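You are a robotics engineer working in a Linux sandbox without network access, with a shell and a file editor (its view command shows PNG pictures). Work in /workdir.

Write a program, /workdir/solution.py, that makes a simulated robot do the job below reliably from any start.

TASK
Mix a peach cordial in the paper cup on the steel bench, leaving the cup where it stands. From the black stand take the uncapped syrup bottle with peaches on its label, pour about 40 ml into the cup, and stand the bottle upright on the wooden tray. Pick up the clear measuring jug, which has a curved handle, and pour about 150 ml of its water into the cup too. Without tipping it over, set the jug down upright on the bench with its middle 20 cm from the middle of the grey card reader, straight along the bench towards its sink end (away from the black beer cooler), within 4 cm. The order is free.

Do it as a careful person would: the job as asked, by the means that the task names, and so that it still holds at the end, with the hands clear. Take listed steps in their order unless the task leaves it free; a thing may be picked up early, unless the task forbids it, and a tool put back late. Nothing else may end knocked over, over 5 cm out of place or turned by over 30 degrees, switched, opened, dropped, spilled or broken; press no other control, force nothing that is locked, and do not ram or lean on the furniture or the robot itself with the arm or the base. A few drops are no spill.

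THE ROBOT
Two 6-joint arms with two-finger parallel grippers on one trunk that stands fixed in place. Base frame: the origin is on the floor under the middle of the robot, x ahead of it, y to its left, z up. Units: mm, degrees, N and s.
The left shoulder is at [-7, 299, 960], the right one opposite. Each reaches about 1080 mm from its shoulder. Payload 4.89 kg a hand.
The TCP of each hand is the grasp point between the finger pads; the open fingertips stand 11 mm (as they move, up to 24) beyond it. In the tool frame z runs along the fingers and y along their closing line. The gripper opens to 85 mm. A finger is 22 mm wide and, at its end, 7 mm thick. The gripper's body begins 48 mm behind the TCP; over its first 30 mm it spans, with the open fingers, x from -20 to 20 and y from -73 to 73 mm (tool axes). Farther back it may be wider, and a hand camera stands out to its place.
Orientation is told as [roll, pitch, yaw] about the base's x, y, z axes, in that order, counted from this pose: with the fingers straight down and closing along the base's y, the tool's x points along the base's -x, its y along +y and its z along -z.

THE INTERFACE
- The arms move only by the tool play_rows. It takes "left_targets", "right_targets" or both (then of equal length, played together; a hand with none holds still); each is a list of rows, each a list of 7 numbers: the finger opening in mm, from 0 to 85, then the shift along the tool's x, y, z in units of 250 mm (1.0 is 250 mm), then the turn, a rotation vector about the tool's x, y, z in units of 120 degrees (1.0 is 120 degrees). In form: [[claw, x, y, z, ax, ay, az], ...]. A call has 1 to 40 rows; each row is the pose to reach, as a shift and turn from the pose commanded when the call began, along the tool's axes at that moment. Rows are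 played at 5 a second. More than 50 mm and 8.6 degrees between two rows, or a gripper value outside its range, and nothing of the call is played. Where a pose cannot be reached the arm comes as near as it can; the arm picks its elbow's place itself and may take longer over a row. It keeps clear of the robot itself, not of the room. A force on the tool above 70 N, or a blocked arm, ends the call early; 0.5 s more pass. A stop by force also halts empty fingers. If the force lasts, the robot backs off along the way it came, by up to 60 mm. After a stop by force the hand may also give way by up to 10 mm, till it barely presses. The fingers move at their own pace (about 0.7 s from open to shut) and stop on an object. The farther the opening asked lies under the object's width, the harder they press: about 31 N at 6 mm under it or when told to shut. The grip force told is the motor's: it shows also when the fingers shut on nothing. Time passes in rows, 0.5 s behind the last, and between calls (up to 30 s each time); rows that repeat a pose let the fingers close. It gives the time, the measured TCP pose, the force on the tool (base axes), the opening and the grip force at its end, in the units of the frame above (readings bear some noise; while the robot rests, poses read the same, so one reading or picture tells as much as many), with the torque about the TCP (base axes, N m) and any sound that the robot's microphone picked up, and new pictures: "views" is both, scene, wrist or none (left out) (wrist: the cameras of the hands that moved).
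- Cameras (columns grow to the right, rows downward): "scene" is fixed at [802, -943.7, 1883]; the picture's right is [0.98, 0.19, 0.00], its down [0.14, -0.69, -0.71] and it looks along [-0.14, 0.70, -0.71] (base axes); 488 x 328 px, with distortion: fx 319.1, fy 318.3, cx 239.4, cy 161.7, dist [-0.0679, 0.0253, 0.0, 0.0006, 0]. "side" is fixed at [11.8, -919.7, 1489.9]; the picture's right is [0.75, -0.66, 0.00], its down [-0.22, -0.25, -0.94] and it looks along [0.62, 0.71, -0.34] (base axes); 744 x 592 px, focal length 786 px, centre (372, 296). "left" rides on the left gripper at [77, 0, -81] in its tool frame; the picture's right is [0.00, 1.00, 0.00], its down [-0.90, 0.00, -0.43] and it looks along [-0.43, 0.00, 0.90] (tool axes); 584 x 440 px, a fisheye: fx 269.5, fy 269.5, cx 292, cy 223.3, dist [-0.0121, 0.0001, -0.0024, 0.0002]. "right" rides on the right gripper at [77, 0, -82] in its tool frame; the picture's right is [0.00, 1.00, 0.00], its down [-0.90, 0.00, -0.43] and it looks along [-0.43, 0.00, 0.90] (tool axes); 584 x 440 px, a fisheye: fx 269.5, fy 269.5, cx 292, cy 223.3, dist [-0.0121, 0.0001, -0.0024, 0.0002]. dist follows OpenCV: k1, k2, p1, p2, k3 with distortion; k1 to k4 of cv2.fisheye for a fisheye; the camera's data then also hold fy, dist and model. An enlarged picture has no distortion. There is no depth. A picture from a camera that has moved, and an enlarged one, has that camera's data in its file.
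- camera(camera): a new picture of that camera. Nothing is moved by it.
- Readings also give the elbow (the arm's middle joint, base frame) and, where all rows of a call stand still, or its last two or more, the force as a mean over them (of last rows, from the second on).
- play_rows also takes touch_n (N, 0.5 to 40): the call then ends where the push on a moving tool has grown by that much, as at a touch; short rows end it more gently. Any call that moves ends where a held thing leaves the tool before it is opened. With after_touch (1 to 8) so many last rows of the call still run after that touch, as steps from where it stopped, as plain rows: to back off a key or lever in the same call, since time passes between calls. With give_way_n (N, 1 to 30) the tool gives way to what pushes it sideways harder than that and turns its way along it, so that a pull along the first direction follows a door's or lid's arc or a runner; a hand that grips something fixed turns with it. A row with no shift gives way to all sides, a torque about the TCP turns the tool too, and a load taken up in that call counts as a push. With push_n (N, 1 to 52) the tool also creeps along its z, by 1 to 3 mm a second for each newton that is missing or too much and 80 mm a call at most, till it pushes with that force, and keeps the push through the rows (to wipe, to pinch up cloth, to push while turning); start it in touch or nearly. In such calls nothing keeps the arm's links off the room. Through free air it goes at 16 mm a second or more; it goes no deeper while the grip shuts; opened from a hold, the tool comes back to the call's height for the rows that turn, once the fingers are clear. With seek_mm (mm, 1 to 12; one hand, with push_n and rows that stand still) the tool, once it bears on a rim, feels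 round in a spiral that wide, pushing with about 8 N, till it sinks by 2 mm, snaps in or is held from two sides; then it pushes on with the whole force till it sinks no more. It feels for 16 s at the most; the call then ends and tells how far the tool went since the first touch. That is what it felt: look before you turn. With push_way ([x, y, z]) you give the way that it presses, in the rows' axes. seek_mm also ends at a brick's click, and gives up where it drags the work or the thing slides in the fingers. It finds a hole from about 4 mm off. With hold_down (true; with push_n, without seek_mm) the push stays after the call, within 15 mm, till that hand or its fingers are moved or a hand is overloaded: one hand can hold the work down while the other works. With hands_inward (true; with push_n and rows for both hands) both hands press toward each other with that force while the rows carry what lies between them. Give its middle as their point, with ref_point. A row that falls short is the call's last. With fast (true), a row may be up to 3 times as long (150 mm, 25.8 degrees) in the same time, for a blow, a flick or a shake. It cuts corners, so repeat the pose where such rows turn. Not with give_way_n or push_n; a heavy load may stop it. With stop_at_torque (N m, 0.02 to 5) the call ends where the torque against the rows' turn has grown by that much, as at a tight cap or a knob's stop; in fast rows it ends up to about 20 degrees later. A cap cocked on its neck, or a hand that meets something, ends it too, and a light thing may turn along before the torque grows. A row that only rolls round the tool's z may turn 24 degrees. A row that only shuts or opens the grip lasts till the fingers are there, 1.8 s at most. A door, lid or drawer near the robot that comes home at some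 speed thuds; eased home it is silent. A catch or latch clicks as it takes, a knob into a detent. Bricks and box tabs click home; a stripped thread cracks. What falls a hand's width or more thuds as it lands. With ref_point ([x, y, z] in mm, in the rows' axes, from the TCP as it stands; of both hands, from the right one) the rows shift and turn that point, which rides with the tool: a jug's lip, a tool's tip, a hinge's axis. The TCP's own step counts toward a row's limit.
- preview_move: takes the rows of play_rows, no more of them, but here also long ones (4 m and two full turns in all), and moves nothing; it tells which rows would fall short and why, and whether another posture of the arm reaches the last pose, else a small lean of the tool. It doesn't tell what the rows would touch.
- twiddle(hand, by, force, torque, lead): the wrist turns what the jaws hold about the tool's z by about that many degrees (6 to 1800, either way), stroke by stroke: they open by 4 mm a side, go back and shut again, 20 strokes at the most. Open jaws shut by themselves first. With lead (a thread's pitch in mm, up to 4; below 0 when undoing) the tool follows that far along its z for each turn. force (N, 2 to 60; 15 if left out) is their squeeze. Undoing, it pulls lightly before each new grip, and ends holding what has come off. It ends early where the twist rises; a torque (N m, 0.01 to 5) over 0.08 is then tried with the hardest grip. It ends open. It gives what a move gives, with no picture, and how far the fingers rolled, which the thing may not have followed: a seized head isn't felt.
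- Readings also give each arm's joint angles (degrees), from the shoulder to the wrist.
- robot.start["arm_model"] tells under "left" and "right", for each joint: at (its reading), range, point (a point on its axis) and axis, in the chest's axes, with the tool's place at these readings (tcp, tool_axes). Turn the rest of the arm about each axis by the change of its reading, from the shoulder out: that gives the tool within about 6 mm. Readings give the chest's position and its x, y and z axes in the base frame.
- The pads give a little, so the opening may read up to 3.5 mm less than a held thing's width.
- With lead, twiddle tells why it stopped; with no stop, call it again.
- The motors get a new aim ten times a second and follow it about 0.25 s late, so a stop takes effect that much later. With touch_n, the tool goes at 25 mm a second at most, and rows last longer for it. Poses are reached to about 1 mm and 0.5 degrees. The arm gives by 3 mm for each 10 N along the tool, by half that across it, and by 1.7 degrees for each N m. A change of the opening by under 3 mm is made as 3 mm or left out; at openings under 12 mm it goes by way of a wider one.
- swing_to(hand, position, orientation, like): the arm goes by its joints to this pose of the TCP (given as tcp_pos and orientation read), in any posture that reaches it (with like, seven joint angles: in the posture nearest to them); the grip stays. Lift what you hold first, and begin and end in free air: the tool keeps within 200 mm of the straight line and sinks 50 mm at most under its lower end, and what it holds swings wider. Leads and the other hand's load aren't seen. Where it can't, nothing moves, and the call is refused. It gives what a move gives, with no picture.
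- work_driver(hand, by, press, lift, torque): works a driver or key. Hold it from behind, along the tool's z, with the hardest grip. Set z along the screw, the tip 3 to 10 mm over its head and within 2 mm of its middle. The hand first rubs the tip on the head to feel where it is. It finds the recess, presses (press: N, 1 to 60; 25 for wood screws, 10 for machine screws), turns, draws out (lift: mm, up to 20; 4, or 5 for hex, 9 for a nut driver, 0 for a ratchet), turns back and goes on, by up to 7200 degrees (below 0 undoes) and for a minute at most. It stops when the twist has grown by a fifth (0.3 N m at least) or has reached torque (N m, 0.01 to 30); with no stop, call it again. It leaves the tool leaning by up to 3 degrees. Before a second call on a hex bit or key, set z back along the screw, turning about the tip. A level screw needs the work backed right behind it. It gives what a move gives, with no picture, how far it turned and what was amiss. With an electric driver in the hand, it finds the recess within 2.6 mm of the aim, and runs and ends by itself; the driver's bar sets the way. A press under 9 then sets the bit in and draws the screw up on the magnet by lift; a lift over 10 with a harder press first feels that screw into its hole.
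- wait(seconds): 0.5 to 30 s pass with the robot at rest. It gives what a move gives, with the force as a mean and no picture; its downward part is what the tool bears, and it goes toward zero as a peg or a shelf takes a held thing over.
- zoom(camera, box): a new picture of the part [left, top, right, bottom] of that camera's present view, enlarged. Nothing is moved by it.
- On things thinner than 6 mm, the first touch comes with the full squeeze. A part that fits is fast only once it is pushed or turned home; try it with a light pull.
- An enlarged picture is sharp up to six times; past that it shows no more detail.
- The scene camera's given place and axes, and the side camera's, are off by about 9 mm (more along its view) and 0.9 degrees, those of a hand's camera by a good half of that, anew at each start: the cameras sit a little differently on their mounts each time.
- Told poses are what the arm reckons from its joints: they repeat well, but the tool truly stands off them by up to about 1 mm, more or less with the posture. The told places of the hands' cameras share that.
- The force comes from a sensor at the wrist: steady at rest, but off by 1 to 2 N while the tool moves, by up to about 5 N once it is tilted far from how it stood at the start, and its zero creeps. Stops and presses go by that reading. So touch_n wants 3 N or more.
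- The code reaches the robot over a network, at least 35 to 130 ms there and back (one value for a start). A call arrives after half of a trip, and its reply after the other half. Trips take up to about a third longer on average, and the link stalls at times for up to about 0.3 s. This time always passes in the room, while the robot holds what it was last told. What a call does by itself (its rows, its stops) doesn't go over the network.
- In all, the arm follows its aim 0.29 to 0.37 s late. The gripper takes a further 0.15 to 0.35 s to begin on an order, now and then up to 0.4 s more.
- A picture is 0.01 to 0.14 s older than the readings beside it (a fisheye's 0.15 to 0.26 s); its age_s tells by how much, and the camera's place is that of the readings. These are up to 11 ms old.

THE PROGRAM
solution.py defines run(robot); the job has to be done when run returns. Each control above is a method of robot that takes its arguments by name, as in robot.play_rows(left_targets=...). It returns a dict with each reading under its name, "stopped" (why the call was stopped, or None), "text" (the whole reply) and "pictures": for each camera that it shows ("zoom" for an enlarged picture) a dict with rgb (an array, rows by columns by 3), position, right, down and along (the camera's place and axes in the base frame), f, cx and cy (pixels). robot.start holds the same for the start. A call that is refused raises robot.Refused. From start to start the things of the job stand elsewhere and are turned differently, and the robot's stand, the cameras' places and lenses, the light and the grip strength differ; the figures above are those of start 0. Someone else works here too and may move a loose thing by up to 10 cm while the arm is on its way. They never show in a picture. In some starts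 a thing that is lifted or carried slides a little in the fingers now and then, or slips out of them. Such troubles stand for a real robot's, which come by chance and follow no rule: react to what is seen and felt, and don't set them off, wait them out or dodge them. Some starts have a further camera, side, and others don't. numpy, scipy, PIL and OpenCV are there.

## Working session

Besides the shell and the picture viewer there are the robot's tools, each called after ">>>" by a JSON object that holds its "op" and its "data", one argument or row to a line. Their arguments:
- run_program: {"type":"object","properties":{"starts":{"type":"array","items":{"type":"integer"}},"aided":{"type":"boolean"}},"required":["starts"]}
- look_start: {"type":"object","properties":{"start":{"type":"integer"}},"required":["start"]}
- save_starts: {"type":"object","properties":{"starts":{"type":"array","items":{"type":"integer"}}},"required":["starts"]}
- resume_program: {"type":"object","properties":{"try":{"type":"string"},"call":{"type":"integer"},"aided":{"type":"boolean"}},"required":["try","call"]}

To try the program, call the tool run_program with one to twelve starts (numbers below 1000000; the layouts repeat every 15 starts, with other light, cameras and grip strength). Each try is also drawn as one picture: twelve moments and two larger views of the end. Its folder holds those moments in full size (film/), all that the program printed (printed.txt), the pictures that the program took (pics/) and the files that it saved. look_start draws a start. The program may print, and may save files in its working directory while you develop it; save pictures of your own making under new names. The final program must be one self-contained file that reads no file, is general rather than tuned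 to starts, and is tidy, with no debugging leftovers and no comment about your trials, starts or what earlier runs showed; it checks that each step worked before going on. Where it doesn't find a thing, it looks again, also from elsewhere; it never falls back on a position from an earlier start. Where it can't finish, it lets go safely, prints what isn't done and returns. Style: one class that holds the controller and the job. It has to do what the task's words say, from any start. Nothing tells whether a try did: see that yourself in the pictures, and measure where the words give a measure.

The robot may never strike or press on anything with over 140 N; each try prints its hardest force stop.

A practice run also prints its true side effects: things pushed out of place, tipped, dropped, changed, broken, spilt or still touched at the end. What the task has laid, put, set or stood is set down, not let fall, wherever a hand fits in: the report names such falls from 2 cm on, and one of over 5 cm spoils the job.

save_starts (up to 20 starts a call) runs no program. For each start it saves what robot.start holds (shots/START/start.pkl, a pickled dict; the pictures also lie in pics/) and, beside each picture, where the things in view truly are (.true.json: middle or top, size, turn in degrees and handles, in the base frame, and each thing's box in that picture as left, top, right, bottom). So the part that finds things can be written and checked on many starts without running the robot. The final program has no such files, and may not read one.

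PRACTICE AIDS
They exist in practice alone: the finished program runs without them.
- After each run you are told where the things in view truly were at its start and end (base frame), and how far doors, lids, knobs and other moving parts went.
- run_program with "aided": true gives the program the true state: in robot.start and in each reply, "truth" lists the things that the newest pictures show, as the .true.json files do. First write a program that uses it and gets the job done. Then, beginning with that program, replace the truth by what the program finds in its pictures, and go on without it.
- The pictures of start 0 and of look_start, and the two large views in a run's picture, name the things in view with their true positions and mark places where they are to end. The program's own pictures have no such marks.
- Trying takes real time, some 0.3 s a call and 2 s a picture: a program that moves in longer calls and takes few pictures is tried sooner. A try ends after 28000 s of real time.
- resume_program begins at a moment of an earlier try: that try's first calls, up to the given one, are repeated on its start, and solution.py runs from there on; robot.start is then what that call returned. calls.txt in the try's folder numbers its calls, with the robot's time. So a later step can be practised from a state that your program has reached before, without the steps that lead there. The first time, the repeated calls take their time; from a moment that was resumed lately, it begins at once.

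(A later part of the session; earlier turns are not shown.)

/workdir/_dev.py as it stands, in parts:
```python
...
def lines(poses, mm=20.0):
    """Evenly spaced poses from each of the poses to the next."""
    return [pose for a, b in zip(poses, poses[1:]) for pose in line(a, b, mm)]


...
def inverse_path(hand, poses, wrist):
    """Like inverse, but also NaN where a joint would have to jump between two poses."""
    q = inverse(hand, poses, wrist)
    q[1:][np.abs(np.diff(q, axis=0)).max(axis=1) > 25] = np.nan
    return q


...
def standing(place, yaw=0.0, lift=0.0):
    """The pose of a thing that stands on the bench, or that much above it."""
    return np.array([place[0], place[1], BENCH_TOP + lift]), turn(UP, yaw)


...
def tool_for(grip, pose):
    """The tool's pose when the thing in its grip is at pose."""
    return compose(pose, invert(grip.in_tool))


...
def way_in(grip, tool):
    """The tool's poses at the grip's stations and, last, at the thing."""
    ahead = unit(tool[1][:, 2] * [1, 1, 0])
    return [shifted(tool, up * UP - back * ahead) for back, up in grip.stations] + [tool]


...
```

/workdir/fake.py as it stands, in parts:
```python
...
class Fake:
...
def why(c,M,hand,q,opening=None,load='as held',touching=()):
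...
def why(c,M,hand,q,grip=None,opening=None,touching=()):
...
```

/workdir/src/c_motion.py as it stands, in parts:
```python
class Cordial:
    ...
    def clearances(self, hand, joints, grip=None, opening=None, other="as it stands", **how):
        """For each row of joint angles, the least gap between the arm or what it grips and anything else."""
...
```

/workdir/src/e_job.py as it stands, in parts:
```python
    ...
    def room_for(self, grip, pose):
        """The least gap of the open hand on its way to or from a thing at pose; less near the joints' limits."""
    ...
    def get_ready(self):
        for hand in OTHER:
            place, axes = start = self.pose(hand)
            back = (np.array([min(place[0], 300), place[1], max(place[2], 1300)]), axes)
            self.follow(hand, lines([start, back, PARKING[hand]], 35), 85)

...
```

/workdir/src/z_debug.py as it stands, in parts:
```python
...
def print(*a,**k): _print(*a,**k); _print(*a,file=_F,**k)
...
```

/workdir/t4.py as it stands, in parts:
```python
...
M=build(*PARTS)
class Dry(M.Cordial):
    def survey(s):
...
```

```bash
cd /workdir && ls runs/024_start23 runs/024_start23/film; cat fake.py; cat t4.py; cat dev.py; sed -n '1,400p' runs/024_start23/calls.txt | tail -n 130 | cut -c1-110
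```

```text
runs/024_start23:
calls.txt
film
film.png
log.txt
pics
printed.txt
solution.py

runs/024_start23/film:
00_0s.png
01_27s.png
02_71s.png
03_107s.png
04_138s.png
05_178s.png
06_234s.png
07_300s.png
08_377s.png
09_472s.png
10_634s.png
11_817s.png
import numpy as np, warnings
from scipy.spatial.transform import Rotation
from truth import start,truth
READER={0:(698,-88),1:(582,-63),2:(588,-69),3:(678,-51),5:(563,-36),8:(605,171),10:(680,145),11:(629,-229),12:(591,-58),14:(486,-82),4:(949,29),6:(697,-11),7:(826,9),9:(738,49),13:(765,160)}
class Refused(Exception): pass
class Fake:
    Refused=Refused
    def __init__(s,n,M):
        s.M=M; s.start=start(n); s.start['truth']=list(truth(n).values()); s.st=dict(s.start); s.calls=0; s.rows=0
        s.q={h:np.array(s.st[h+'_joint angles'])[[0,1,3,4,5,6]] for h in('left','right')}; s.w={'left':85.,'right':85.}; s.grasp=None
    def rep(s):
        for h in s.q:
            p,R,_=s.M.forward(h,s.q[h])
            with warnings.catch_warnings():
                warnings.simplefilter('ignore'); o=Rotation.from_matrix(R[0]@s.M.FINGERS_DOWN).as_euler('xyz',degrees=True)
            s.st.update({h+'_tcp_pos':list(p[0]),h+'_orientation':list(o),h+'_joint angles':list(np.insert(s.q[h],2,0)),h+'_grip_width':s.w[h],h+'_mean force':[0,0,0]})
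        s.st['stopped']=None; s.calls+=1; return dict(s.st)
    def play_rows(s,**k):
        for h in s.q:
            rows=k.get(h+'_targets')
            if not rows: continue
            p,R,_=s.M.forward(h,s.q[h]); p=p[0];R=R[0]; last=(p,R); assert len(rows)<=40
            for r in rows:
                P=(p+R@np.array(r[1:4])*250,R@Rotation.from_rotvec(np.array(r[4:])*120,degrees=True).as_matrix())
                assert np.linalg.norm(P[0]-last[0])<=49 and s.M.angle_between(P[1],last[1])<8.4,('row too long',np.linalg.norm(P[0]-last[0]),s.M.angle_between(P[1],last[1]))
                last=P; q=s.M.inverse(h,[P],1 if s.q[h][4]>0 else -1)
                assert not np.isnan(q).any(),('unreachable',h,P,s.q[h])
                assert np.abs(q[0]-s.q[h]).max()<35,('jump',q,s.q[h])
                s.q[h]=q[0]; s.rows+=1
            s.w[h]=rows[-1][0] if rows[-1][0]>0 else (s.grasp or (30 if h=='left' else 75))
        return s.rep()
    def swing_to(s,hand,position,orientation,like): s.q[hand]=np.array(like)[[0,1,3,4,5,6]]; return s.rep()
    def wait(s,seconds): return s.rep()
    def camera(s,camera): return s.rep()
    def zoom(s,camera,box): return s.rep()
def why(c,M,hand,q,opening=None,load='as held',touching=()):
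    load=c.load_spheres(c.held.get(hand) if isinstance(load,str) else load)
    cen,rad=M.arm_spheres(hand,q,np.vstack([c.tool_spheres(hand,opening),load])); own=len(rad)-len(load)
    r=(cen-c.room[0])@c.room[1]; out=[]
    for n,b in M.FURNITURE.items():
        g=M.box_distance(r,[b])-rad
        if b[5]<=900: g=g[:,:own]
        out.append((round(g.min()),n,np.unravel_index(g.argmin(),g.shape)))
    for n,p in c.things.items():
        if n in touching: continue
        g=M.thing_distance(n,p,cen)-rad; out.append((round(g.min()),n,np.unravel_index(g.argmin(),g.shape)))
    L=len(M.LINK_SPHERES)
    out.append((round(M.gaps_between(cen[:,L:],rad[L:],cen[:,:13],rad[:13]).min()+15),'self',()))
    o=c.body(M.OTHER[hand]); out.append((round(M.gaps_between(cen,rad,o[0][None],o[1]).min()-10),'other',()))
    print([(a,b,tuple(int(i) for i in d)) for a,b,d in sorted(out)[:4]])

def why(c,M,hand,q,grip=None,opening=None,touching=()):
    load=M.load_spheres(grip); opening=opening or (grip.widths[1] if grip else c.width(hand))
    cen,rad=M.arm_spheres(hand,q,np.vstack([M.finger_spheres(opening),load])); own=len(rad)-len(load)
    r=(cen-c.room[0])@c.room[1]; out=[]
    for n,b in c.furniture.items():
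        g=M.box_distance(r,[b])-rad
        if b[5]<=900: g=g[:,:own]
        out.append((round(g.min()),n,np.unravel_index(g.argmin(),g.shape)))
    for n,p in c.things.items():
        if n in touching: continue
        g=M.thing_distance(n,p,cen)-rad; out.append((round(g.min()),n,np.unravel_index(g.argmin(),g.shape)))
    L=len(M.LINK_SPHERES)
    out.append((round(M.gaps_between(cen[:,L:],rad[L:],cen[:,:13],rad[:13]).min()+15),'self',()))
    o=c.body(M.OTHER[hand]); out.append((round(M.gaps_between(cen,rad,o[0][None],o[1]).min()-10),'other',()))
    print([(a,b,tuple(int(i) for i in d)) for a,b,d in sorted(out)[:4]], 'own',own)
from dev import *
import time,sys
from fake import *
PARTS=('a_geom.py','b_view.py','b_find.py','c_motion.py','d_look.py','e_job.py')
M=build(*PARTS)
class Dry(M.Cordial):
    def survey(s):
        T=truth(s.n); b=T['steel work bench']['top']; s.room=(np.array([b[0]-360,b[1]+750,0.]),np.eye(3))
        j=T['measuring jug']
        s.things=dict(cup=M.standing(T['paper cup']['centre']),bottle=M.standing(T['peach syrup bottle']['centre']),jug=M.standing(np.array(j['centre'])-14.7*M.heading(j['yaw']),j['yaw']),tray=M.standing(T['serving tray']['top'],T['serving tray']['yaw']),reader=M.standing(READER[s.n],45))
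        first,last,*rest=s.furniture.pop('bottles'); s.furniture['farther bottles']=(403,680,102,185,900,1145); s.furniture['farther necks']=(422,660,121,166,900,1230)
        if s.jit:
            rng=np.random.default_rng(s.jit)
            for name in ('cup','jug'):
                for _ in range(200):
                    p=s.things[name][0]+M.heading(rng.uniform(0,360))*rng.uniform(40,100); P=(p,M.turn(M.UP,rng.uniform(0,360)))
                    r=s.in_room(p); sp=M.LOAD_SPHERES['jug'] if name=='jug' else np.array([[0,0,40,45.]])
                    if 70<r[0]<620 and r[1]<-60 and s.room_gaps(P[0]+sp[:,:3]@P[1].T,sp[:,3],touching=(name,)).min()>25 and np.linalg.norm(p-s.jug_goal())>(130 if name=='cup' else 0): s.things[name]=P; break
    def look(s,*a): return None
    def find(s,*a): return True
    def confirm(s,*a): pass
    def check_load(s,h,l=0): return 5.0
    def track(s,h): return 0
    def slip_scores(s,h,c): return np.zeros(len(c))
    def set_fingers(s,h,o):
        if o==0: s.robot.grasp=np.mean(s.reaching[h].widths)
        super().set_fingers(h,o)
    def bearing_force(s,h): s.f=getattr(s,'f',0)+1; return [0,6,6,0][(s.f-1)%4]
    def read_cup(s):
        s.level+=3
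        if s.held['right'].thing=='bottle': s.syrup=M.cup_volume(s.level)
        return M.cup_volume(s.level)
    def set_down(s,h):
        pose=s.load_pose(h); pose=(np.array([*pose[0][:2],s.floor(pose[0])]),pose[1])
        s.log.append(f"put {s.held[h].thing} {pose[0][:2].round()} {M.bearing(pose[1][:,0]):.0f} room {s.room_for(s.held[h],pose):.0f}")
        s.f+=2; s.follow(h,M.line(s.pose(h),M.tool_for(s.held[h],pose))); s.release(h)
    def carry(s,h,poses,*a,**k):
        if h in s.held and len(poses)>8 and not s.pouring:
            z=max(p[0][2] for p in poses)-900; s.log.append(f"carry{len(poses)}z{z:.0f}")
        super().carry(h,poses,*a,**k)
    def stop_pouring(s):
        s.log.append(f"way {s.pouring.way},{s.pouring.spin}"); super().stop_pouring()
    def recover(s,afresh):
        s.f=2*(len(s.held)>0); super().recover(afresh)
if __name__=='__main__':
  jit=int(sys.argv[1])
  for n in map(int,sys.argv[2:]):
    f=Fake(n,M); c=Dry(f); c.n=n; c.log=[]; c.jit=jit and jit*100+n; t=time.time(); print('==',n); c.run(); print('   ',f.rows,'rows',round(time.time()-t),'s',' | '.join(c.log),flush=True)
import glob,json,cv2,numpy as np,importlib,subprocess,sys,pickle,os
np.set_printoptions(precision=1,suppress=True,linewidth=200)
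def build(*parts):
    src=''.join(open('src/'+p).read() for p in parts)
    open('_dev.py','w').write(src); import _dev; return _dev
def pic(f):
    c=json.load(open(f[:-4]+'.json')); c['rgb']=cv2.imread(f)[:,:,::-1].copy(); return c
def view(M,f,hand=None,opening=85,mount=None):
    p=pic(f); L=M.make_lens(p); mount=mount or L.pose; tool=M.compose(mount,M.invert((M.CAMERA_PLACE,M.CAMERA_AXES)))
    own=np.vstack([M.finger_spheres(opening),[(12,s*(opening/4+14),-50,21) for s in(-1,1)],M.HAND_SPHERES[:1]])
    v=M.make_view(hand or ('left' if 'left' in f else 'right'),p,tool[0]+own[:,:3]@tool[1].T,own[:,3]+1); v.mount=mount; return v
def views(M,run,pat='*_[lr]*',hand=None,opening=85):
    return [view(M,f,hand,opening) for f in sorted(glob.glob(f'runs/{run}/pics/{pat}.png'))]
def grid(x0,x1,y0,y1,z,st):
    X,Y=np.meshgrid(np.arange(x0,x1,st),np.arange(y0,y1,st),indexing='ij'); return np.stack([X,Y,np.full_like(X,z)],-1).astype(float)
def save(f,im): cv2.imwrite(f,np.clip(im,0,255).astype(np.uint8)[...,::-1] if im.ndim==3 else np.clip(im,0,255).astype(np.uint8))
S8=[3,4,6,7,8,9,10,13]
def calibrated(M,s):
    V=views(M,f'011_start{s}'); f=f'v/cal{s}.pkl'
    if not os.path.exists(f): pickle.dump(M.mount_errors(V),open(f,'wb'))
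    E=pickle.load(open(f,'rb'))
    C={h:np.median(np.vstack([v.tint[v.clear>0] for v in V if v.hand==h]),0) for h in E}
    for v in V: M.correct_view(v,E[v.hand],C[v.hand])
    return V
271 466.2 s camera
272 472.1 s play_rows
273 473.6 s wait
274 473.7 s camera
275 479.6 s play_rows
276 481.1 s wait
277 481.2 s camera
278 487.2 s play_rows
279 488.7 s wait
280 488.8 s camera
281 489.7 s play_rows
282 494.8 s play_rows
283 496.4 s wait
284 496.4 s camera
285 497.4 s play_rows
286 499.7 s play_rows
287 501.3 s wait
288 501.3 s camera
289 506.5 s play_rows
290 507.7 s play_rows
291 508.8 s wait
292 508.8 s zoom
293 512.0 s play_rows
294 514.5 s wait
295 514.6 s zoom
296 515.9 s play_rows
297 516.0 s camera
298 516.1 s zoom
299 517.0 s play_rows
300 517.0 s zoom
301 518.0 s play_rows
302 518.0 s zoom
303 518.9 s play_rows
304 519.0 s zoom
305 519.9 s play_rows
306 519.9 s zoom
307 521.2 s play_rows
308 523.8 s wait
309 523.8 s zoom
310 525.1 s play_rows
311 525.2 s camera
312 525.3 s zoom
313 526.3 s play_rows
314 526.4 s zoom
315 527.4 s play_rows
316 527.4 s zoom
317 528.4 s play_rows
318 528.4 s zoom
319 529.3 s play_rows
320 529.4 s zoom
321 530.3 s play_rows
322 530.3 s zoom
323 531.2 s play_rows
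324 531.3 s zoom
325 532.2 s play_rows
326 532.2 s zoom
327 533.1 s play_rows
328 533.2 s zoom
329 534.1 s play_rows
330 534.1 s zoom
331 535.0 s play_rows
332 535.1 s zoom
333 536.0 s play_rows
334 536.1 s zoom
335 537.0 s play_rows
336 537.1 s zoom
337 538.0 s play_rows
338 538.0 s zoom
339 538.9 s play_rows
340 539.0 s zoom
341 539.9 s play_rows
342 539.9 s zoom
343 541.3 s play_rows
344 543.8 s wait
345 543.9 s zoom
346 547.8 s play_rows
347 550.3 s wait
348 550.3 s camera
349 555.5 s play_rows
350 556.8 s play_rows
351 558.8 s wait
352 562.2 s play_rows
353 563.7 s wait
354 563.8 s camera
355 564.9 s play_rows
356 570.5 s play_rows
357 572.0 s wait
358 572.1 s camera
359 577.9 s play_rows
360 579.5 s wait
361 579.5 s camera
362 581.2 s wait
363 583.8 s play_rows
364 585.3 s wait
365 587.4 s play_rows
366 589.1 s play_rows
367 597.3 s play_rows
368 598.4 s wait
369 598.4 s zoom
370 604.4 s play_rows
371 610.2 s play_rows
372 611.5 s play_rows
373 612.5 s wait
374 612.6 s zoom
375 633.9 s play_rows
376 635.0 s wait
377 635.0 s zoom
378 638.1 s play_rows
379 639.2 s wait
380 639.2 s zoom
381 660.0 s play_rows
382 661.0 s wait
383 661.1 s zoom
384 665.0 s play_rows
385 666.1 s wait
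386 666.1 s zoom
387 688.0 s play_rows
388 689.1 s wait
389 689.1 s zoom
390 692.3 s play_rows
391 693.4 s wait
392 693.4 s zoom
393 715.1 s play_rows
394 716.2 s wait
395 716.2 s zoom
396 719.2 s play_rows
397 720.2 s wait
398 720.3 s zoom
399 741.0 s play_rows
400 742.0 s wait
```

```bash
cd /workdir && cut -c1-220 runs/024_start35/log.txt; echo; cut -c1-200 runs/024_start24/log.txt
```

```text
[37] see jug 0.56 [ 496.9 -349.8] -84 err [-0.5  1.5] 0 
[37] see bottle 0.55 [768.5 375.3] 0 err [ 2.5 -5.7] 
[51] room [408. 240.   0.] 0.0 cpu 12
[64] see bottle 0.78 [763.9 377.1] 0 err [-2.1 -3.9] 
[70] see bottle 0.73 [764.1 377.7] 0 err [-1.9 -3.3] 
[77] IN HAND bottle [ 4.4  2.2 -0.3] tilt 0 told 0 z 0 w 31.7
[81] picked bottle left w 31.7 N 6.5
[97] carried 7.1/-0 6.5/-0
[103] release left [767.7 160.3 900.6] 31.7
[131] see bottle 0.79 [771.5 162.5] 0 err [ 0.5 -3.5] 
[147] picked bottle right w 74.9 N 8.0
[161] carried 6.6/-0
[169] way 170 -90
 79.2:0(30) 87.2:0(30) 87.9:0(30) 88.6:0(27) 89.3:0(31) 90.0:0(28) 90.7:0(30) 91.4:0(30) 92.1:0(30) 92.8:0(31) 93.5:0(28) 94.2:0(30) 94.9:0(29) 95.6:0(30) 96.3:0(29) 97.0:0(28) 97.7:0(26) 98.4:5(89) 98.9:14(88) 99.0:23(9
 89.8:37(91)
[262] SLID bottle [-3.  0.]
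[263] carried 5.3/-0 5.0/-0 5.3/-0 5.1/-0 5.2/-0 4.8/3
[269] release right [ 966.7 -406.9  909.3] 73.2
[302] see jug 0.53 [ 496.9 -350.4] -83 err [-0.5  1. ] 1 
[315] IN HAND jug [ 1.6  0.4 -8.9] tilt 3 told 0 z 30 w 10.1
[316] SLID jug [-6.  0.]
[317] IN HAND jug [ 1.3  1.2 -3.3] tilt 3 told 0 z 30 w 10.1
[317] picked jug right w 10.1 N 5.0
[321] see cup 0.00 [556.4 158. ] 0 err [-29.6 -32. ] REJECTED
[321] see cup 0.00 [526.3 134. ] 0 err [-59.7 -56. ] REJECTED
[321] see cup 0.00 [436.9  47.1] 0 err [-149.1 -142.9] REJECTED
[337] IN HAND jug [ 0.8  1.4 -7.3] tilt 3 told 0 z 30 w 10.1
[339] SLID jug [-9.  0.]
[364] SLID jug [-13.   0.]
[365] IN HAND jug [ 1.3 -0.  -2.3] tilt 4 told 0 z 29 w 10.1
[371] IN HAND jug [ 2.2 -0.5 -6.3] tilt 3 told 0 z 30 w 10.1
[373] SLID jug [-17.   0.]
[374] IN HAND jug [ 2.1 -0.9 -1.8] tilt 3 told 0 z 31 w 10.1
[374] carried 4.9/9 5.2/9 4.9/9 5.1/13 4.6/17
[379] see cup 0.99 [583.4 185.7] 0 err [-2.6 -4.3] 
[379] way 10 180
[383] IN HAND jug [ 2.4  0.1 -7.2] tilt 48 told 45 z 90 w 10.1
 45.5:39(94) 53.5:40(94) 54.5:40(93) 55.5:37(95) 56.5:38(85) 57.5:-(40)
 49.5:54(96) 57.5:57(96) 58.5:65(97) 59.5:76(86) 60.5:90(84) 61.4:108(92) 62.0:126(88) 62.1:142(96) 62.0:150(94) 62.0:156(95) 62.2:161(96) 62.5:165(94) 62.8:171(88) 63.1:174(94) 63.4:178(98) 63.7:182(98)
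 54.5:188(95)
[421] SLID jug [-24.   0.]
[422] IN HAND jug [ 1.4 -0.5 -0.1] tilt 3 told 0 z 22 w 10.1
[430] release right [467.7 165.  901.9] 9.6
[432] MOVED jug [465.6 165.  974. ] -> [468.4 166.8 973. ] yaw -172.0 -169.0 tilt 0 tcp dist [265, 101]
stand jug by reader: the jug has slipped in the right hand
[442] see jug 0.24 [470.8 167. ] -32 err [2.4 0.2] 137 REJECTED
[442] see jug 0.50 [470.9 167.2] -33 err [2.5 0.4] 136 
[442] see jug 0.57 [470.8 167. ] -31 err [2.4 0.2] 138 
[474] see jug 0.33 [471.  166.8] -35 err [2.6 0. ] 134 
[485] IN HAND jug [-27.  -10.5   0.3] tilt 0 told 0 z 0 w 0.0
stand jug by reader: the right hand has missed the jug
[485] release right [471.6 166.6 899.8] 0.0
[517] see jug 0.27 [470.5 167.5] -168 err [ 1.1 -0.3] 1 REJECTED
[517] see jug 0.25 [470.4 167.7] -168 err [ 1.  -0.1] 1 REJECTED
[517] see jug 0.20 [470.1 167.9] -166 err [0.6 0.1] 3 
[517] see jug 0.27 [470.5 167.6] -167 err [ 1.  -0.2] 2 REJECTED
[520] see jug 0.23 [470.6 167.6] -60 err [ 1.1 -0.2] 109 REJECTED
[520] see jug 0.60 [470.7 167.5] -59 err [ 1.3 -0.3] 110 
[524] see jug 0.25 [471.1 167.2] -110 err [ 1.7 -0.6] 59 REJECTED
[524] see jug 0.26 [471.1 167.3] -109 err [ 1.7 -0.5] 60 REJECTED
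[527] see jug 0.22 [471.7 168. ] -86 err [2.2 0.2] 83 REJECTED
[527] see jug 0.20 [471.3 168. ] -122 err [1.9 0.2] 47 REJECTED
[527] see jug 0.18 [471.2 167.8] -89 err [ 1.8 -0. ] 80 
[527] see jug 0.22 [471.7 168. ] -51 err [2.2 0.1] 118 REJECTED
[548] see jug 0.46 [470.7 167.3] -65 err [ 1.3 -0.5] 104 
[559] IN HAND jug [-19.7 -12.9   1.5] tilt 0 told 0 z -1 w 0.0
stand jug by reader: the right hand has missed the jug
[559] release right [470.2 166.4 898.6] 0.0
[573] see jug 0.24 [471.6 168.5] -87 err [ 1.2 -0.5] 81 REJECTED
[573] see jug 0.23 [471.5 168.7] -114 err [ 1.1 -0.4] 54 REJECTED
[573] see jug 0.44 [471.5 169.5] -28 err [1.1 0.4] 140 
[573] see jug 0.24 [471.6 168.8] -84 err [ 1.2 -0.3] 84 REJECTED
[577] see jug 0.59 [471.1 168. ] -71 err [ 0.7 -1. ] 97 
[600] see jug 0.52 [472.2 169.1] -167 err [1.8 0. ] 1 
[613] IN HAND jug [ 1.2 -3.5 -3.5] tilt 3 told 1 z 29 w 10.1
[615] picked jug right w 10.1 N 3.7
[622] IN HAND jug [ 1.4 -0.8 -8.6] tilt 3 told 0 z 29 w 10.1
[623] SLID jug [-4.  0.]
[631] SLID jug [-11.   0.]
[632] IN HAND jug [ 1.4 -0.9 -3.8] tilt 3 told 0 z 30 w 10.1
[652] carried 3.4/4 2.9/11 2.7/11 3.3/11 2.9/11
[656] IN HAND jug [ 0.6 -1.4 -8.5] tilt 2 told 0 z 12 w 10.1
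[661] release right [ 568.8 -235.2  911.4] 10.1
[663] MOVED jug [ 567.4 -234.1  974. ] -> [ 570.5 -232.6  972. ] yaw 168.0 170.0 tilt 0 tcp dist [657, 101]
Done: 37 ml of syrup and 151 ml of water.
[679] end cpu 48

[38] see jug 0.41 [ 621.9 -319.8] -83 err [-0.3  0.6] -0 
[38] see bottle 0.55 [768.6 372.1] 0 err [ 2.6 -8.9] 
[52] room [411. 237.   0.] 0.0 cpu 12
[72] see bottle 0.71 [763.4 378.5] 0 err [-2.6 -2.5] 
[83] picked bottle left w 31.6 N 6.5
[128] carried 6.0/-0 6.7/-0 7.0/-0 7.3/-0 8.0/-0 7.4/-0
[135] IN HAND bottle [ 4.1  0.2 -0.2] tilt 0 told 0 z 0 w 31.6
[136] touch [0.2, -1.6, -5.2] z 0
[138] release left [501.2  22.2 900.2] 31.6
[180] picked bottle right w 76.4 N 6.8
[203] touch [-1.8, -2.7, 0.9] z -1
[204] release right [474.2 111.5 899.4] 76.4
add syrup: the bottle has slipped in the right hand
[225] see bottle 0.82 [476.2 113.1] 0 err [2.2 4.1] 
[233] IN HAND bottle [-4.7 -0.2  0.1] tilt 0 told 0 z 0 w 73.6
[236] picked bottle right w 73.6 N 7.0
[253] carried 0.7/-0 0.2/-0
[259] way 10 90
 80.8:0(22) 88.8:0(21) 89.5:0(19) 90.2:0(19) 90.9:0(20) 91.6:0(20) 92.3:0(19) 93.0:0(19) 93.7:0(19) 94.4:0(20) 95.1:0(19) 95.8:0(20) 96.5:0(19) 97.2:0(20) 97.9:0(20) 98.6:0(20) 99.3:7(92) 99.7:10(93) 
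 91.0:41(92)
[367] carried 0.5/-0 1.8/-0 3.7/-0 5.4/-0 4.6/-0 4.2/-0 4.6/-0 5.4/-0
[374] touch [-1.1, -3.9, -2.7] z 9
[376] release right [ 939.2 -458.6  909. ] 73.6
[385] see tray 0.56 [ 936.7 -454.6] 169 err [2.7 1.4] 180 
[426] IN HAND jug [ 1.9  2.7 -3.1] tilt 3 told 0 z 30 w 10.1
[428] picked jug right w 10.1 N 4.7
[462] SLID jug [-3.  0.]
[472] SLID jug [0. 0.]
[479] carried 5.8/-0 4.3/-0 2.5/3 0.3/-0 -0.4/-0
[485] way 180 180
 46.7:40(99) 54.7:39(99) 55.7:39(99) 56.7:40(99) 57.7:-(30)
 49.7:48(99) 57.7:49(92) 58.7:54(93) 59.7:64(93) 60.7:78(91) 61.7:93(89) 62.6:110(95) 63.2:126(98) 63.5:144(97) 63.6:153(95) 63.7:159(95) 63.8:163(97) 64.1:167(96) 64.4:173(98) 64.7:174(96) 65.0:175(9
 56.1:188(98)
[550] SLID jug [-3.  0.]
[578] carried 0.2/-0 1.4/3 1.0/3 1.4/3 3.1/3 3.3/3
[585] touch [-0.5, -2.7, -2.2] z 7
[587] release right [ 732.7 -150.3  907.3] 9.5
[589] MOVED jug [ 733.  -152.7  975. ] -> [ 733.6 -149.3  972. ] yaw -57.0 -60.0 tilt 0 tcp dist [689, 96]
Done: 41 ml of syrup and 147 ml of water.
[606] end cpu 44
```

```bash
cd /workdir && grep -n "zoom\|camera" runs/024_start35/calls.txt | awk '$2>430 && $2<610' | tr '\n' ';'; ls runs/024_start35/pics | grep png | tail -n 50 | tr '\n' ' '; cat mont.py
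```

```text
285:285 438.7 s zoom;288:288 442.3 s zoom;289:289 442.4 s zoom;290:290 442.5 s zoom;293:293 446.0 s zoom;297:297 455.7 s zoom;303:303 473.7 s camera;308:308 485.0 s camera;313:313 493.4 s zoom;316:316 497.8 s zoom;322:322 517.1 s zoom;323:323 517.3 s zoom;324:324 517.4 s camera;325:325 517.5 s zoom;328:328 520.6 s zoom;329:329 520.7 s zoom;330:330 520.8 s zoom;333:333 524.1 s zoom;334:334 524.2 s zoom;335:335 524.3 s zoom;338:338 526.9 s zoom;339:339 527.1 s zoom;340:340 527.2 s camera;341:341 527.3 s zoom;344:344 530.2 s zoom;350:350 547.6 s camera;355:355 559.1 s camera;360:360 568.7 s zoom;363:363 573.0 s zoom;364:364 573.1 s zoom;365:365 573.3 s camera;366:366 573.4 s zoom;369:369 576.8 s zoom;372:372 582.0 s zoom;378:378 600.3 s camera;298_zoom.png 300_zoom.png 302_zoom.png 304_zoom.png 307_zoom.png 311_right.png 322_zoom.png 326_zoom.png 327_zoom.png 328_zoom.png 331_zoom.png 335_zoom.png 342_right.png 347_right.png 353_zoom.png 356_zoom.png 362_zoom.png 363_zoom.png 364_right.png 365_zoom.png 369_zoom.png 370_zoom.png 371_zoom.png 374_zoom.png 375_zoom.png 376_zoom.png 379_zoom.png 380_zoom.png 381_right.png 382_zoom.png 385_zoom.png 392_right.png 397_right.png 402_zoom.png 405_zoom.png 406_zoom.png 407_right.png 408_zoom.png 412_zoom.png 415_zoom.png 421_right.png 427_right.png 430_right.png 434_right.png 438_right.png 442_right.png 446_right.png 449_right.png 459_zoom.png 462_zoom.png import cv2,numpy as np,sys
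def mont(files,out,cols,w=None):
    ims=[cv2.imread(f) if isinstance(f,str) else f for f in files]
    ims=[i for i in ims if i is not None]
    if w: ims=[cv2.resize(i,(w,int(i.shape[0]*w/i.shape[1])),interpolation=cv2.INTER_AREA if w<i.shape[1] else cv2.INTER_CUBIC) for i in ims]
    H=max(i.shape[0] for i in ims);W=max(i.shape[1] for i in ims)
    rows=(len(ims)+cols-1)//cols
    o=np.zeros((H*rows,W*cols,3),np.uint8)
    for k,i in enumerate(ims):
        o[(k//cols)*H:(k//cols)*H+i.shape[0],(k%cols)*W:(k%cols)*W+i.shape[1]]=i
    cv2.imwrite(out,o)
if __name__=='__main__':
    mont(sys.argv[4:],sys.argv[1],int(sys.argv[2]),int(sys.argv[3]))
```

```bash
cd /workdir && P=runs/024_start35/pics; python mont.py v/m.png 4 400 $P/{322,326,331,335,353,356,362,369,374,379,402,412}_zoom.png
```

```text
(no output)
```

View /workdir/v/m.png

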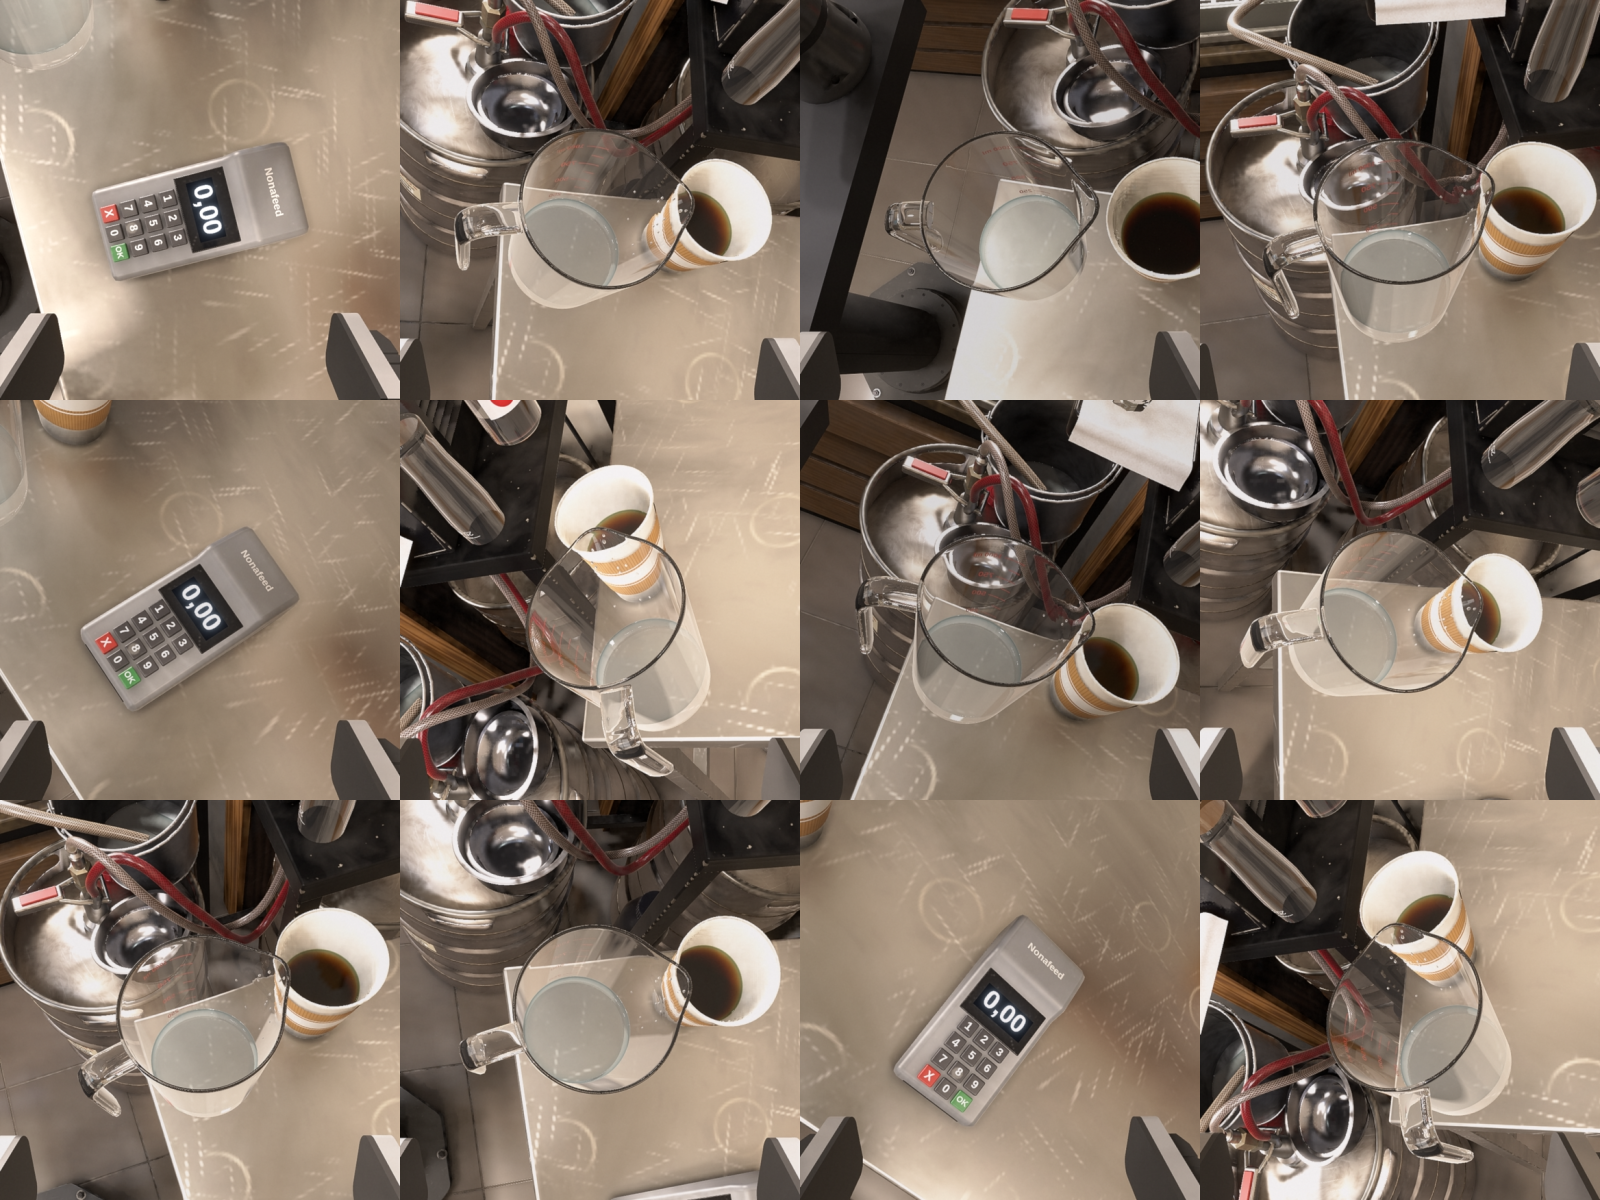

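```bash
cd /workdir && cat > t21.py <<'E'
from t4 import *
n=8; f=Fake(n,M); c=Dry(f); c.n=n; c.log=[]; c.jit=0; c.get_ready(); c.survey()
c.things['bottle']=M.standing((928,-470),0,9)
for p in [(462.5,-260.6,112),(459,-262,112),(465,-259,114)]:
  c.things['jug']=M.standing(p[:2],p[2])
  for g in M.HANDLE_GRIPS:
    pose=c.things['jug']; r=c.room_for(g,pose); print(p,g.wrist,np.round(g.kind[2:],1),r)
    if r>-1e9:
        stops=M.way_in(g,M.tool_for(g,pose)); q=M.inverse_path('right',[stops[0],*M.lines(stops,45)],g.wrist); print(q[[0,-1]]); why(c,M,'right',q,None,24,('jug',))
        print(c.clearances('right',q,opening=24,touching=('jug',)))
print(c.things)
E
OMP_NUM_THREADS=1 timeout 300 python t21.py
```

```text
(462.5, -260.6, 112) 1 [ 0.   0.9 -0.5] -1.9421459022244427
[[18.8 42.1 47.  29.2 92.8 -1.6]
 [18.4 31.5 78.1 49.6 93.2 -1.8]]
[(-2, 'cup', (5, 41)), (66, 'bench', (4, 32)), (114, 'self', ()), (127, 'shelf', (0, 17))] own 42
[65.4 45.8 33.1 24.2  8.4 -1.9]
(462.5, -260.6, 112) 1 [ 0.  -0.9 -0.5] -inf
(462.5, -260.6, 112) -1 [ 0.   0.9 -0.5] -inf
(462.5, -260.6, 112) -1 [ 0.  -0.9 -0.5] -inf
(459, -262, 112) 1 [ 0.   0.9 -0.5] -2.7148420700606692
[[18.8 41.4 48.2 29.7 92.8 -1.6]
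 [18.3 31.  78.9 49.9 93.2 -1.8]]
[(-3, 'cup', (5, 41)), (66, 'bench', (4, 32)), (115, 'self', ()), (130, 'shelf', (0, 17))] own 42
[64.7 45.1 31.3 21.8  7.1 -2.7]
(459, -262, 112) 1 [ 0.  -0.9 -0.5] -inf
(459, -262, 112) -1 [ 0.   0.9 -0.5] -inf
(459, -262, 112) -1 [ 0.  -0.9 -0.5] -inf
(465, -259, 114) 1 [ 0.   0.9 -0.5] -4.804333378540978
[[19.6 42.3 46.7 29.1 93.8 -2.2]
 [19.1 31.6 78.  49.6 94.3 -2.5]]
[(-5, 'cup', (5, 41)), (66, 'bench', (5, 32)), (112, 'self', ()), (129, 'shelf', (0, 17))] own 42
[63.1 43.  29.1 19.7  4.7 -4.8]
(465, -259, 114) 1 [ 0.  -0.9 -0.5] -inf
(465, -259, 114) -1 [ 0.   0.9 -0.5] -inf
(465, -259, 114) -1 [ 0.  -0.9 -0.5] -inf
{'cup': (array([433., -50., 900.]), array([[1., 0., 0.],
       [0., 1., 0.],
       [0., 0., 1.]])), 'bottle': (array([ 928., -470.,  909.]), array([[1., 0., 0.],
       [0., 1., 0.],
       [0., 0., 1.]])), 'jug': (array([ 465., -259.,  900.]), array([[-0.4, -0.9,  0. ],
       [ 0.9, -0.4,  0. ],
       [ 0. ,  0. ,  1. ]])), 'tray': (array([ 925., -469.,  900.]), array([[ 0.1, -1. ,  0. ],
       [ 1. ,  0.1,  0. ],
       [ 0. ,  0. ,  1. ]])), 'reader': (array([605., 171., 900.]), array([[ 0.7, -0.7,  0. ],
       [ 0.7,  0.7,  0. ],
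       [ 0. ,  0. ,  1. ]]))}
```

View /workdir/runs/024_start23/film/10_634s.png

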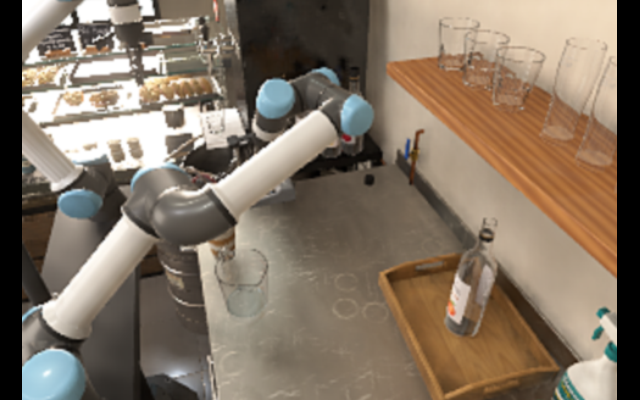

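```bash
cd /workdir && grep -n "zoom\|camera" runs/024_start23/calls.txt | awk '$2>55 && $2<116' | tr '\n' ';'; echo; ls runs/024_start23/pics | grep png | head -n 36 | tr '\n' ' '; echo; grep -n "zoom\|camera" runs/024_start35/calls.txt | awk '$2>316 && $2<330' | tr '\n' ';'; ls runs/024_start35/pics | grep png | grep '^2[0-3]' | tr '\n' ' '
```

```text
35:35 63.9 s zoom;38:38 66.6 s zoom;41:41 72.6 s zoom;44:44 81.7 s zoom;47:47 84.6 s zoom;50:50 90.5 s zoom;53:53 99.2 s zoom;56:56 102.5 s zoom;59:59 108.4 s zoom;63:63 115.9 s camera;
000_left.png 000_right.png 000_scene.png 000_side.png 006_left.png 009_left.png 013_left.png 016_left.png 021_right.png 025_right.png 028_right.png 032_right.png 037_zoom.png 042_zoom.png 046_zoom.png 050_zoom.png 054_zoom.png 057_zoom.png 061_zoom.png 065_zoom.png 068_zoom.png 072_zoom.png 077_left.png 080_left.png 092_zoom.png 095_zoom.png 099_zoom.png 104_left.png 107_left.png 118_zoom.png 121_zoom.png 125_zoom.png 129_left.png 133_left.png 139_left.png 142_left.png 
188:188 316.3 s camera;192:192 320.9 s zoom;193:193 321.1 s zoom;194:194 321.2 s camera;197:197 326.1 s zoom;202_zoom.png 208_zoom.png 211_right.png 216_right.png 220_right.png 224_zoom.png 225_zoom.png 226_left.png 229_zoom.png 235_right.png 239_right.png 
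```

```bash
cd /workdir && P=runs/024_start23/pics; Q=runs/024_start35/pics; python mont.py v/m.png 4 400 $P/{042,046,050,054,057,061,065,068,072}_zoom.png $Q/224_zoom.png $Q/226_left.png $Q/229_zoom.png
```

```text
(no output)
```

View /workdir/v/m.png

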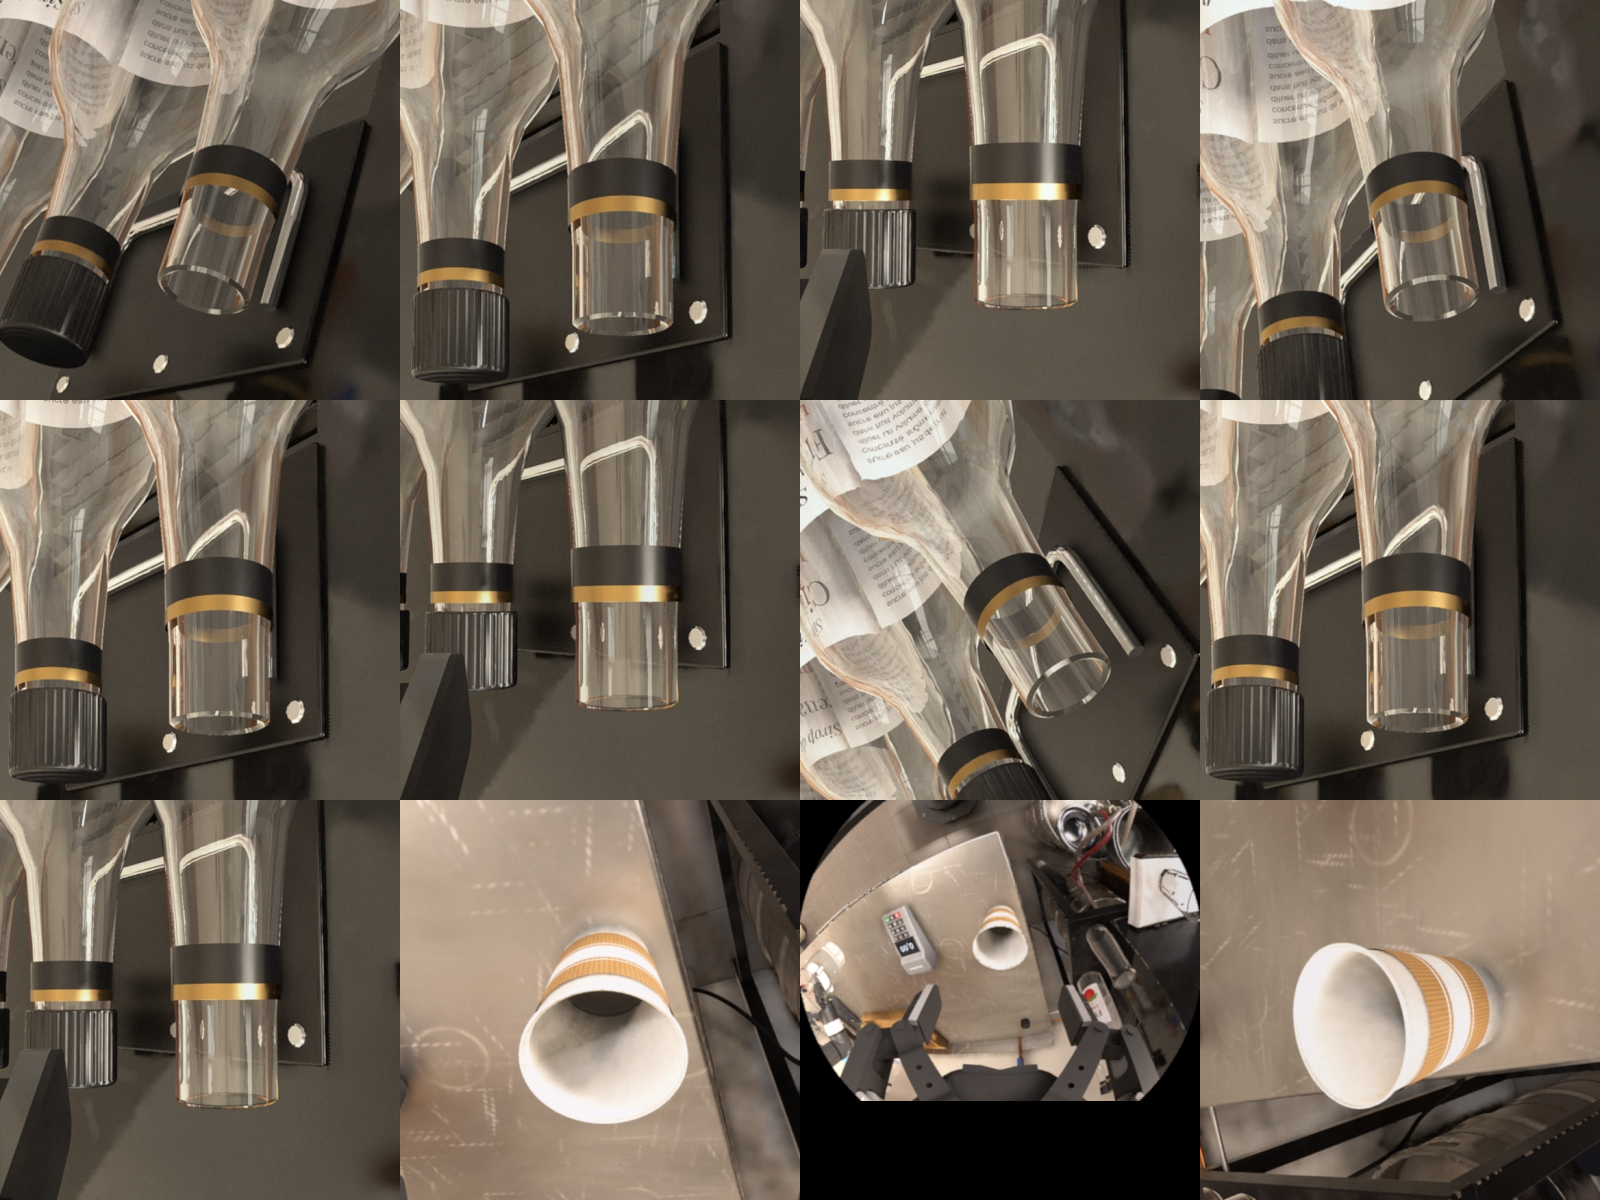

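```bash
cd /workdir && grep -h "see bottle" runs/024_*/log.txt | awk '{print $4}' | sort -n | tr '\n' ' '; echo; grep -h "see cup" runs/02[0-4]_*/log.txt | head -40; cat t19.py; cat t5.py | head -40
```

```text
0.40 0.45 0.46 0.52 0.53 0.54 0.54 0.55 0.55 0.55 0.60 0.61 0.71 0.73 0.77 0.77 0.78 0.78 0.79 0.79 0.80 0.80 0.81 0.81 0.82 0.82 0.82 0.83 0.83 0.83 0.83 0.84 0.84 0.84 
[384] see cup 0.97 [550.6 236.3] 0 err [-1.4 -3.7] 
[152] see cup 0.81 [589.8 190.3] 0 err [3.8 0.3] 
[388] see cup 1.00 [613.2  76.4] 0 err [-2.8 -3.6] 
[416] see cup 0.90 [456.8 100.2] 0 err [-4.2  2.2] 
[418] see cup 0.85 [704.3 145.9] 0 err [ 3.3 -2.1] 
[492] see cup 0.97 [703.7 150.2] 0 err [2.7 2.2] 
[413] see cup 1.00 [613.4  76.3] 0 err [-2.6 -3.7] 
[321] see cup 0.00 [556.4 158. ] 0 err [-29.6 -32. ] REJECTED
[321] see cup 0.00 [526.3 134. ] 0 err [-59.7 -56. ] REJECTED
[321] see cup 0.00 [436.9  47.1] 0 err [-149.1 -142.9] REJECTED
[379] see cup 0.99 [583.4 185.7] 0 err [-2.6 -4.3] 
from dev import *
M=build('a_geom.py','b_view.py','b_find.py')
src=open('_dev.py').read(); N={}
exec(src.replace("gold = np.minimum(view.tint[..., 0] * 2, view.tint[..., 1])","gold = np.maximum(np.minimum(view.tint[..., 0] * 2, view.tint[..., 1]), 0.05)").replace('/ 2) / 0.3).mean','/ 2) / 0.22).mean'),N)
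for d in sorted(glob.glob('runs/021_*')):
    fs=[f for f in sorted(glob.glob(d+'/pics/*_[lr]*.png')) if '/000_' not in f][:8]; V=[view(M,f) for f in fs]
    C={h:np.median(np.vstack([v.tint[v.clear>0] for v in V if v.hand==h]),0) for h in('left','right')}
    o=[]; k=0
    for f in sorted(glob.glob(d+'/pics/*zoom.png')):
        p=pic(f); L=M.make_lens(p); a=L.pose[1]@M.own_rays(L,L.size/2.); e=L.pose[0]; far=(1190-e[2])/a[2]
        if not 0<far<700 or far/p['f']*p['rgb'].shape[1]/2>60: continue
        k+=1; v=M.make_view('left',p,np.zeros((1,3))+[0,0,-9000],np.ones(1)); v.tint=v.tint-np.float32(C['left' if k<5 else 'right'])
        feet=M.level_grid(M.box_around(e+a*far,36),902,2.).reshape(-1,3)
        r=(100*M.find_bottle(v,feet,np.eye(3))[1],100*N['find_bottle'](v,feet,np.eye(3))[1])
        if max(r)>52 or r[1]>38: o.append('%.0f>%.0f'%r)
    print(d[9:],C['right']*10,*o)
from dev import *
M=build('a_geom.py','b_view.py','b_find.py')
import math
BANDS={'bottle':(38.0,110,185),'jug':(58.5,133,156)}
def band(view,name,pose):
    r,lo,hi=BANDS[name]
    z=np.arange(lo-50,hi+6,0.5)
    pts=np.array([r*M.heading(a) for a in range(0,360,3)])[:,None]+z[:,None]*M.UP
    w=M.sample(view,cv2.GaussianBlur(view.light,(0,0),1.0),pose[0]+pts@pose[1].T)
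    return np.tanh((w[:,4:]-w[:,:-4])/0.15)
def slide(ref,now):
    t=ref[:,100:-8]; n=t.shape[1]; sc=[]
    for i in range(now.shape[1]-n+1):
        a=now[:,i:i+n]; ok=np.isfinite(a*t)
        sc.append((a*t)[ok].sum()/math.sqrt((a[ok]**2).sum()*np.nansum(t**2)+1e-6))
    sc=np.array(sc); i=sc.argmax(); far=np.abs(np.arange(len(sc))-i)>8
    return (100-i)/2,sc[i],sc[far].max()
def seqs(run):
    calls=[l.split() for l in open(f'runs/{run}/calls.txt') if l[0].isdigit()]
    cams=[(i,c) for i,c in enumerate(calls) if c[3]=='camera']
    files=[f for f in sorted(glob.glob(f'runs/{run}/pics/*_[lr]*.png')) if '/000_' not in f]
    assert len(files)==len(cams),(len(files),len(cams))
    out=[]
    for (i,c),f in zip(cams,files):
        L=M.make_lens(pic(f)); tool=M.compose(L.pose,M.invert((M.CAMERA_PLACE,M.CAMERA_AXES)))
        if calls[i-1][3]=='play_rows':
            name='jug' if abs(tool[0][2]-983.5)<15 else 'bottle'; z=tool[1][:,2]*[1,1,0]
            if name=='bottle': g=M.BODY_GRIP if 'right' in f else min(M.NECK_GRIPS,key=lambda g:abs(g.kind[4]-tool[1][2,2]))
            else: g=None
            out.append(dict(name=name,g=g,pitch=tool[1][2,2],hand=f[-8:],items=[(c[1],f,tool)]))
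        elif out and f[-8:]==out[-1]['hand'] and abs(tool[1][2,2]-out[-1]['pitch'])<0.02 and abs(tool[1][2,1])<0.02 and tool[0][2]-out[-1]['items'][0][2][0][2]<190 and float(c[1])-float(calls[i-2][1])>1.4: out[-1]['items'].append((c[1],f,tool))
    return out
def V(f,w): return view(M,f,opening=w)
if __name__=='__main__':
  for s in sys.argv[1:]:
    print('==',s)
    for q in seqs(f'020_start{s}'):
        name=q['name']; w=10 if name=='jug' else 31 if 'left' in q['hand'] else 75
        _,f,tool=q['items'][0]; v=V(f,w)
        if name=='jug':
```

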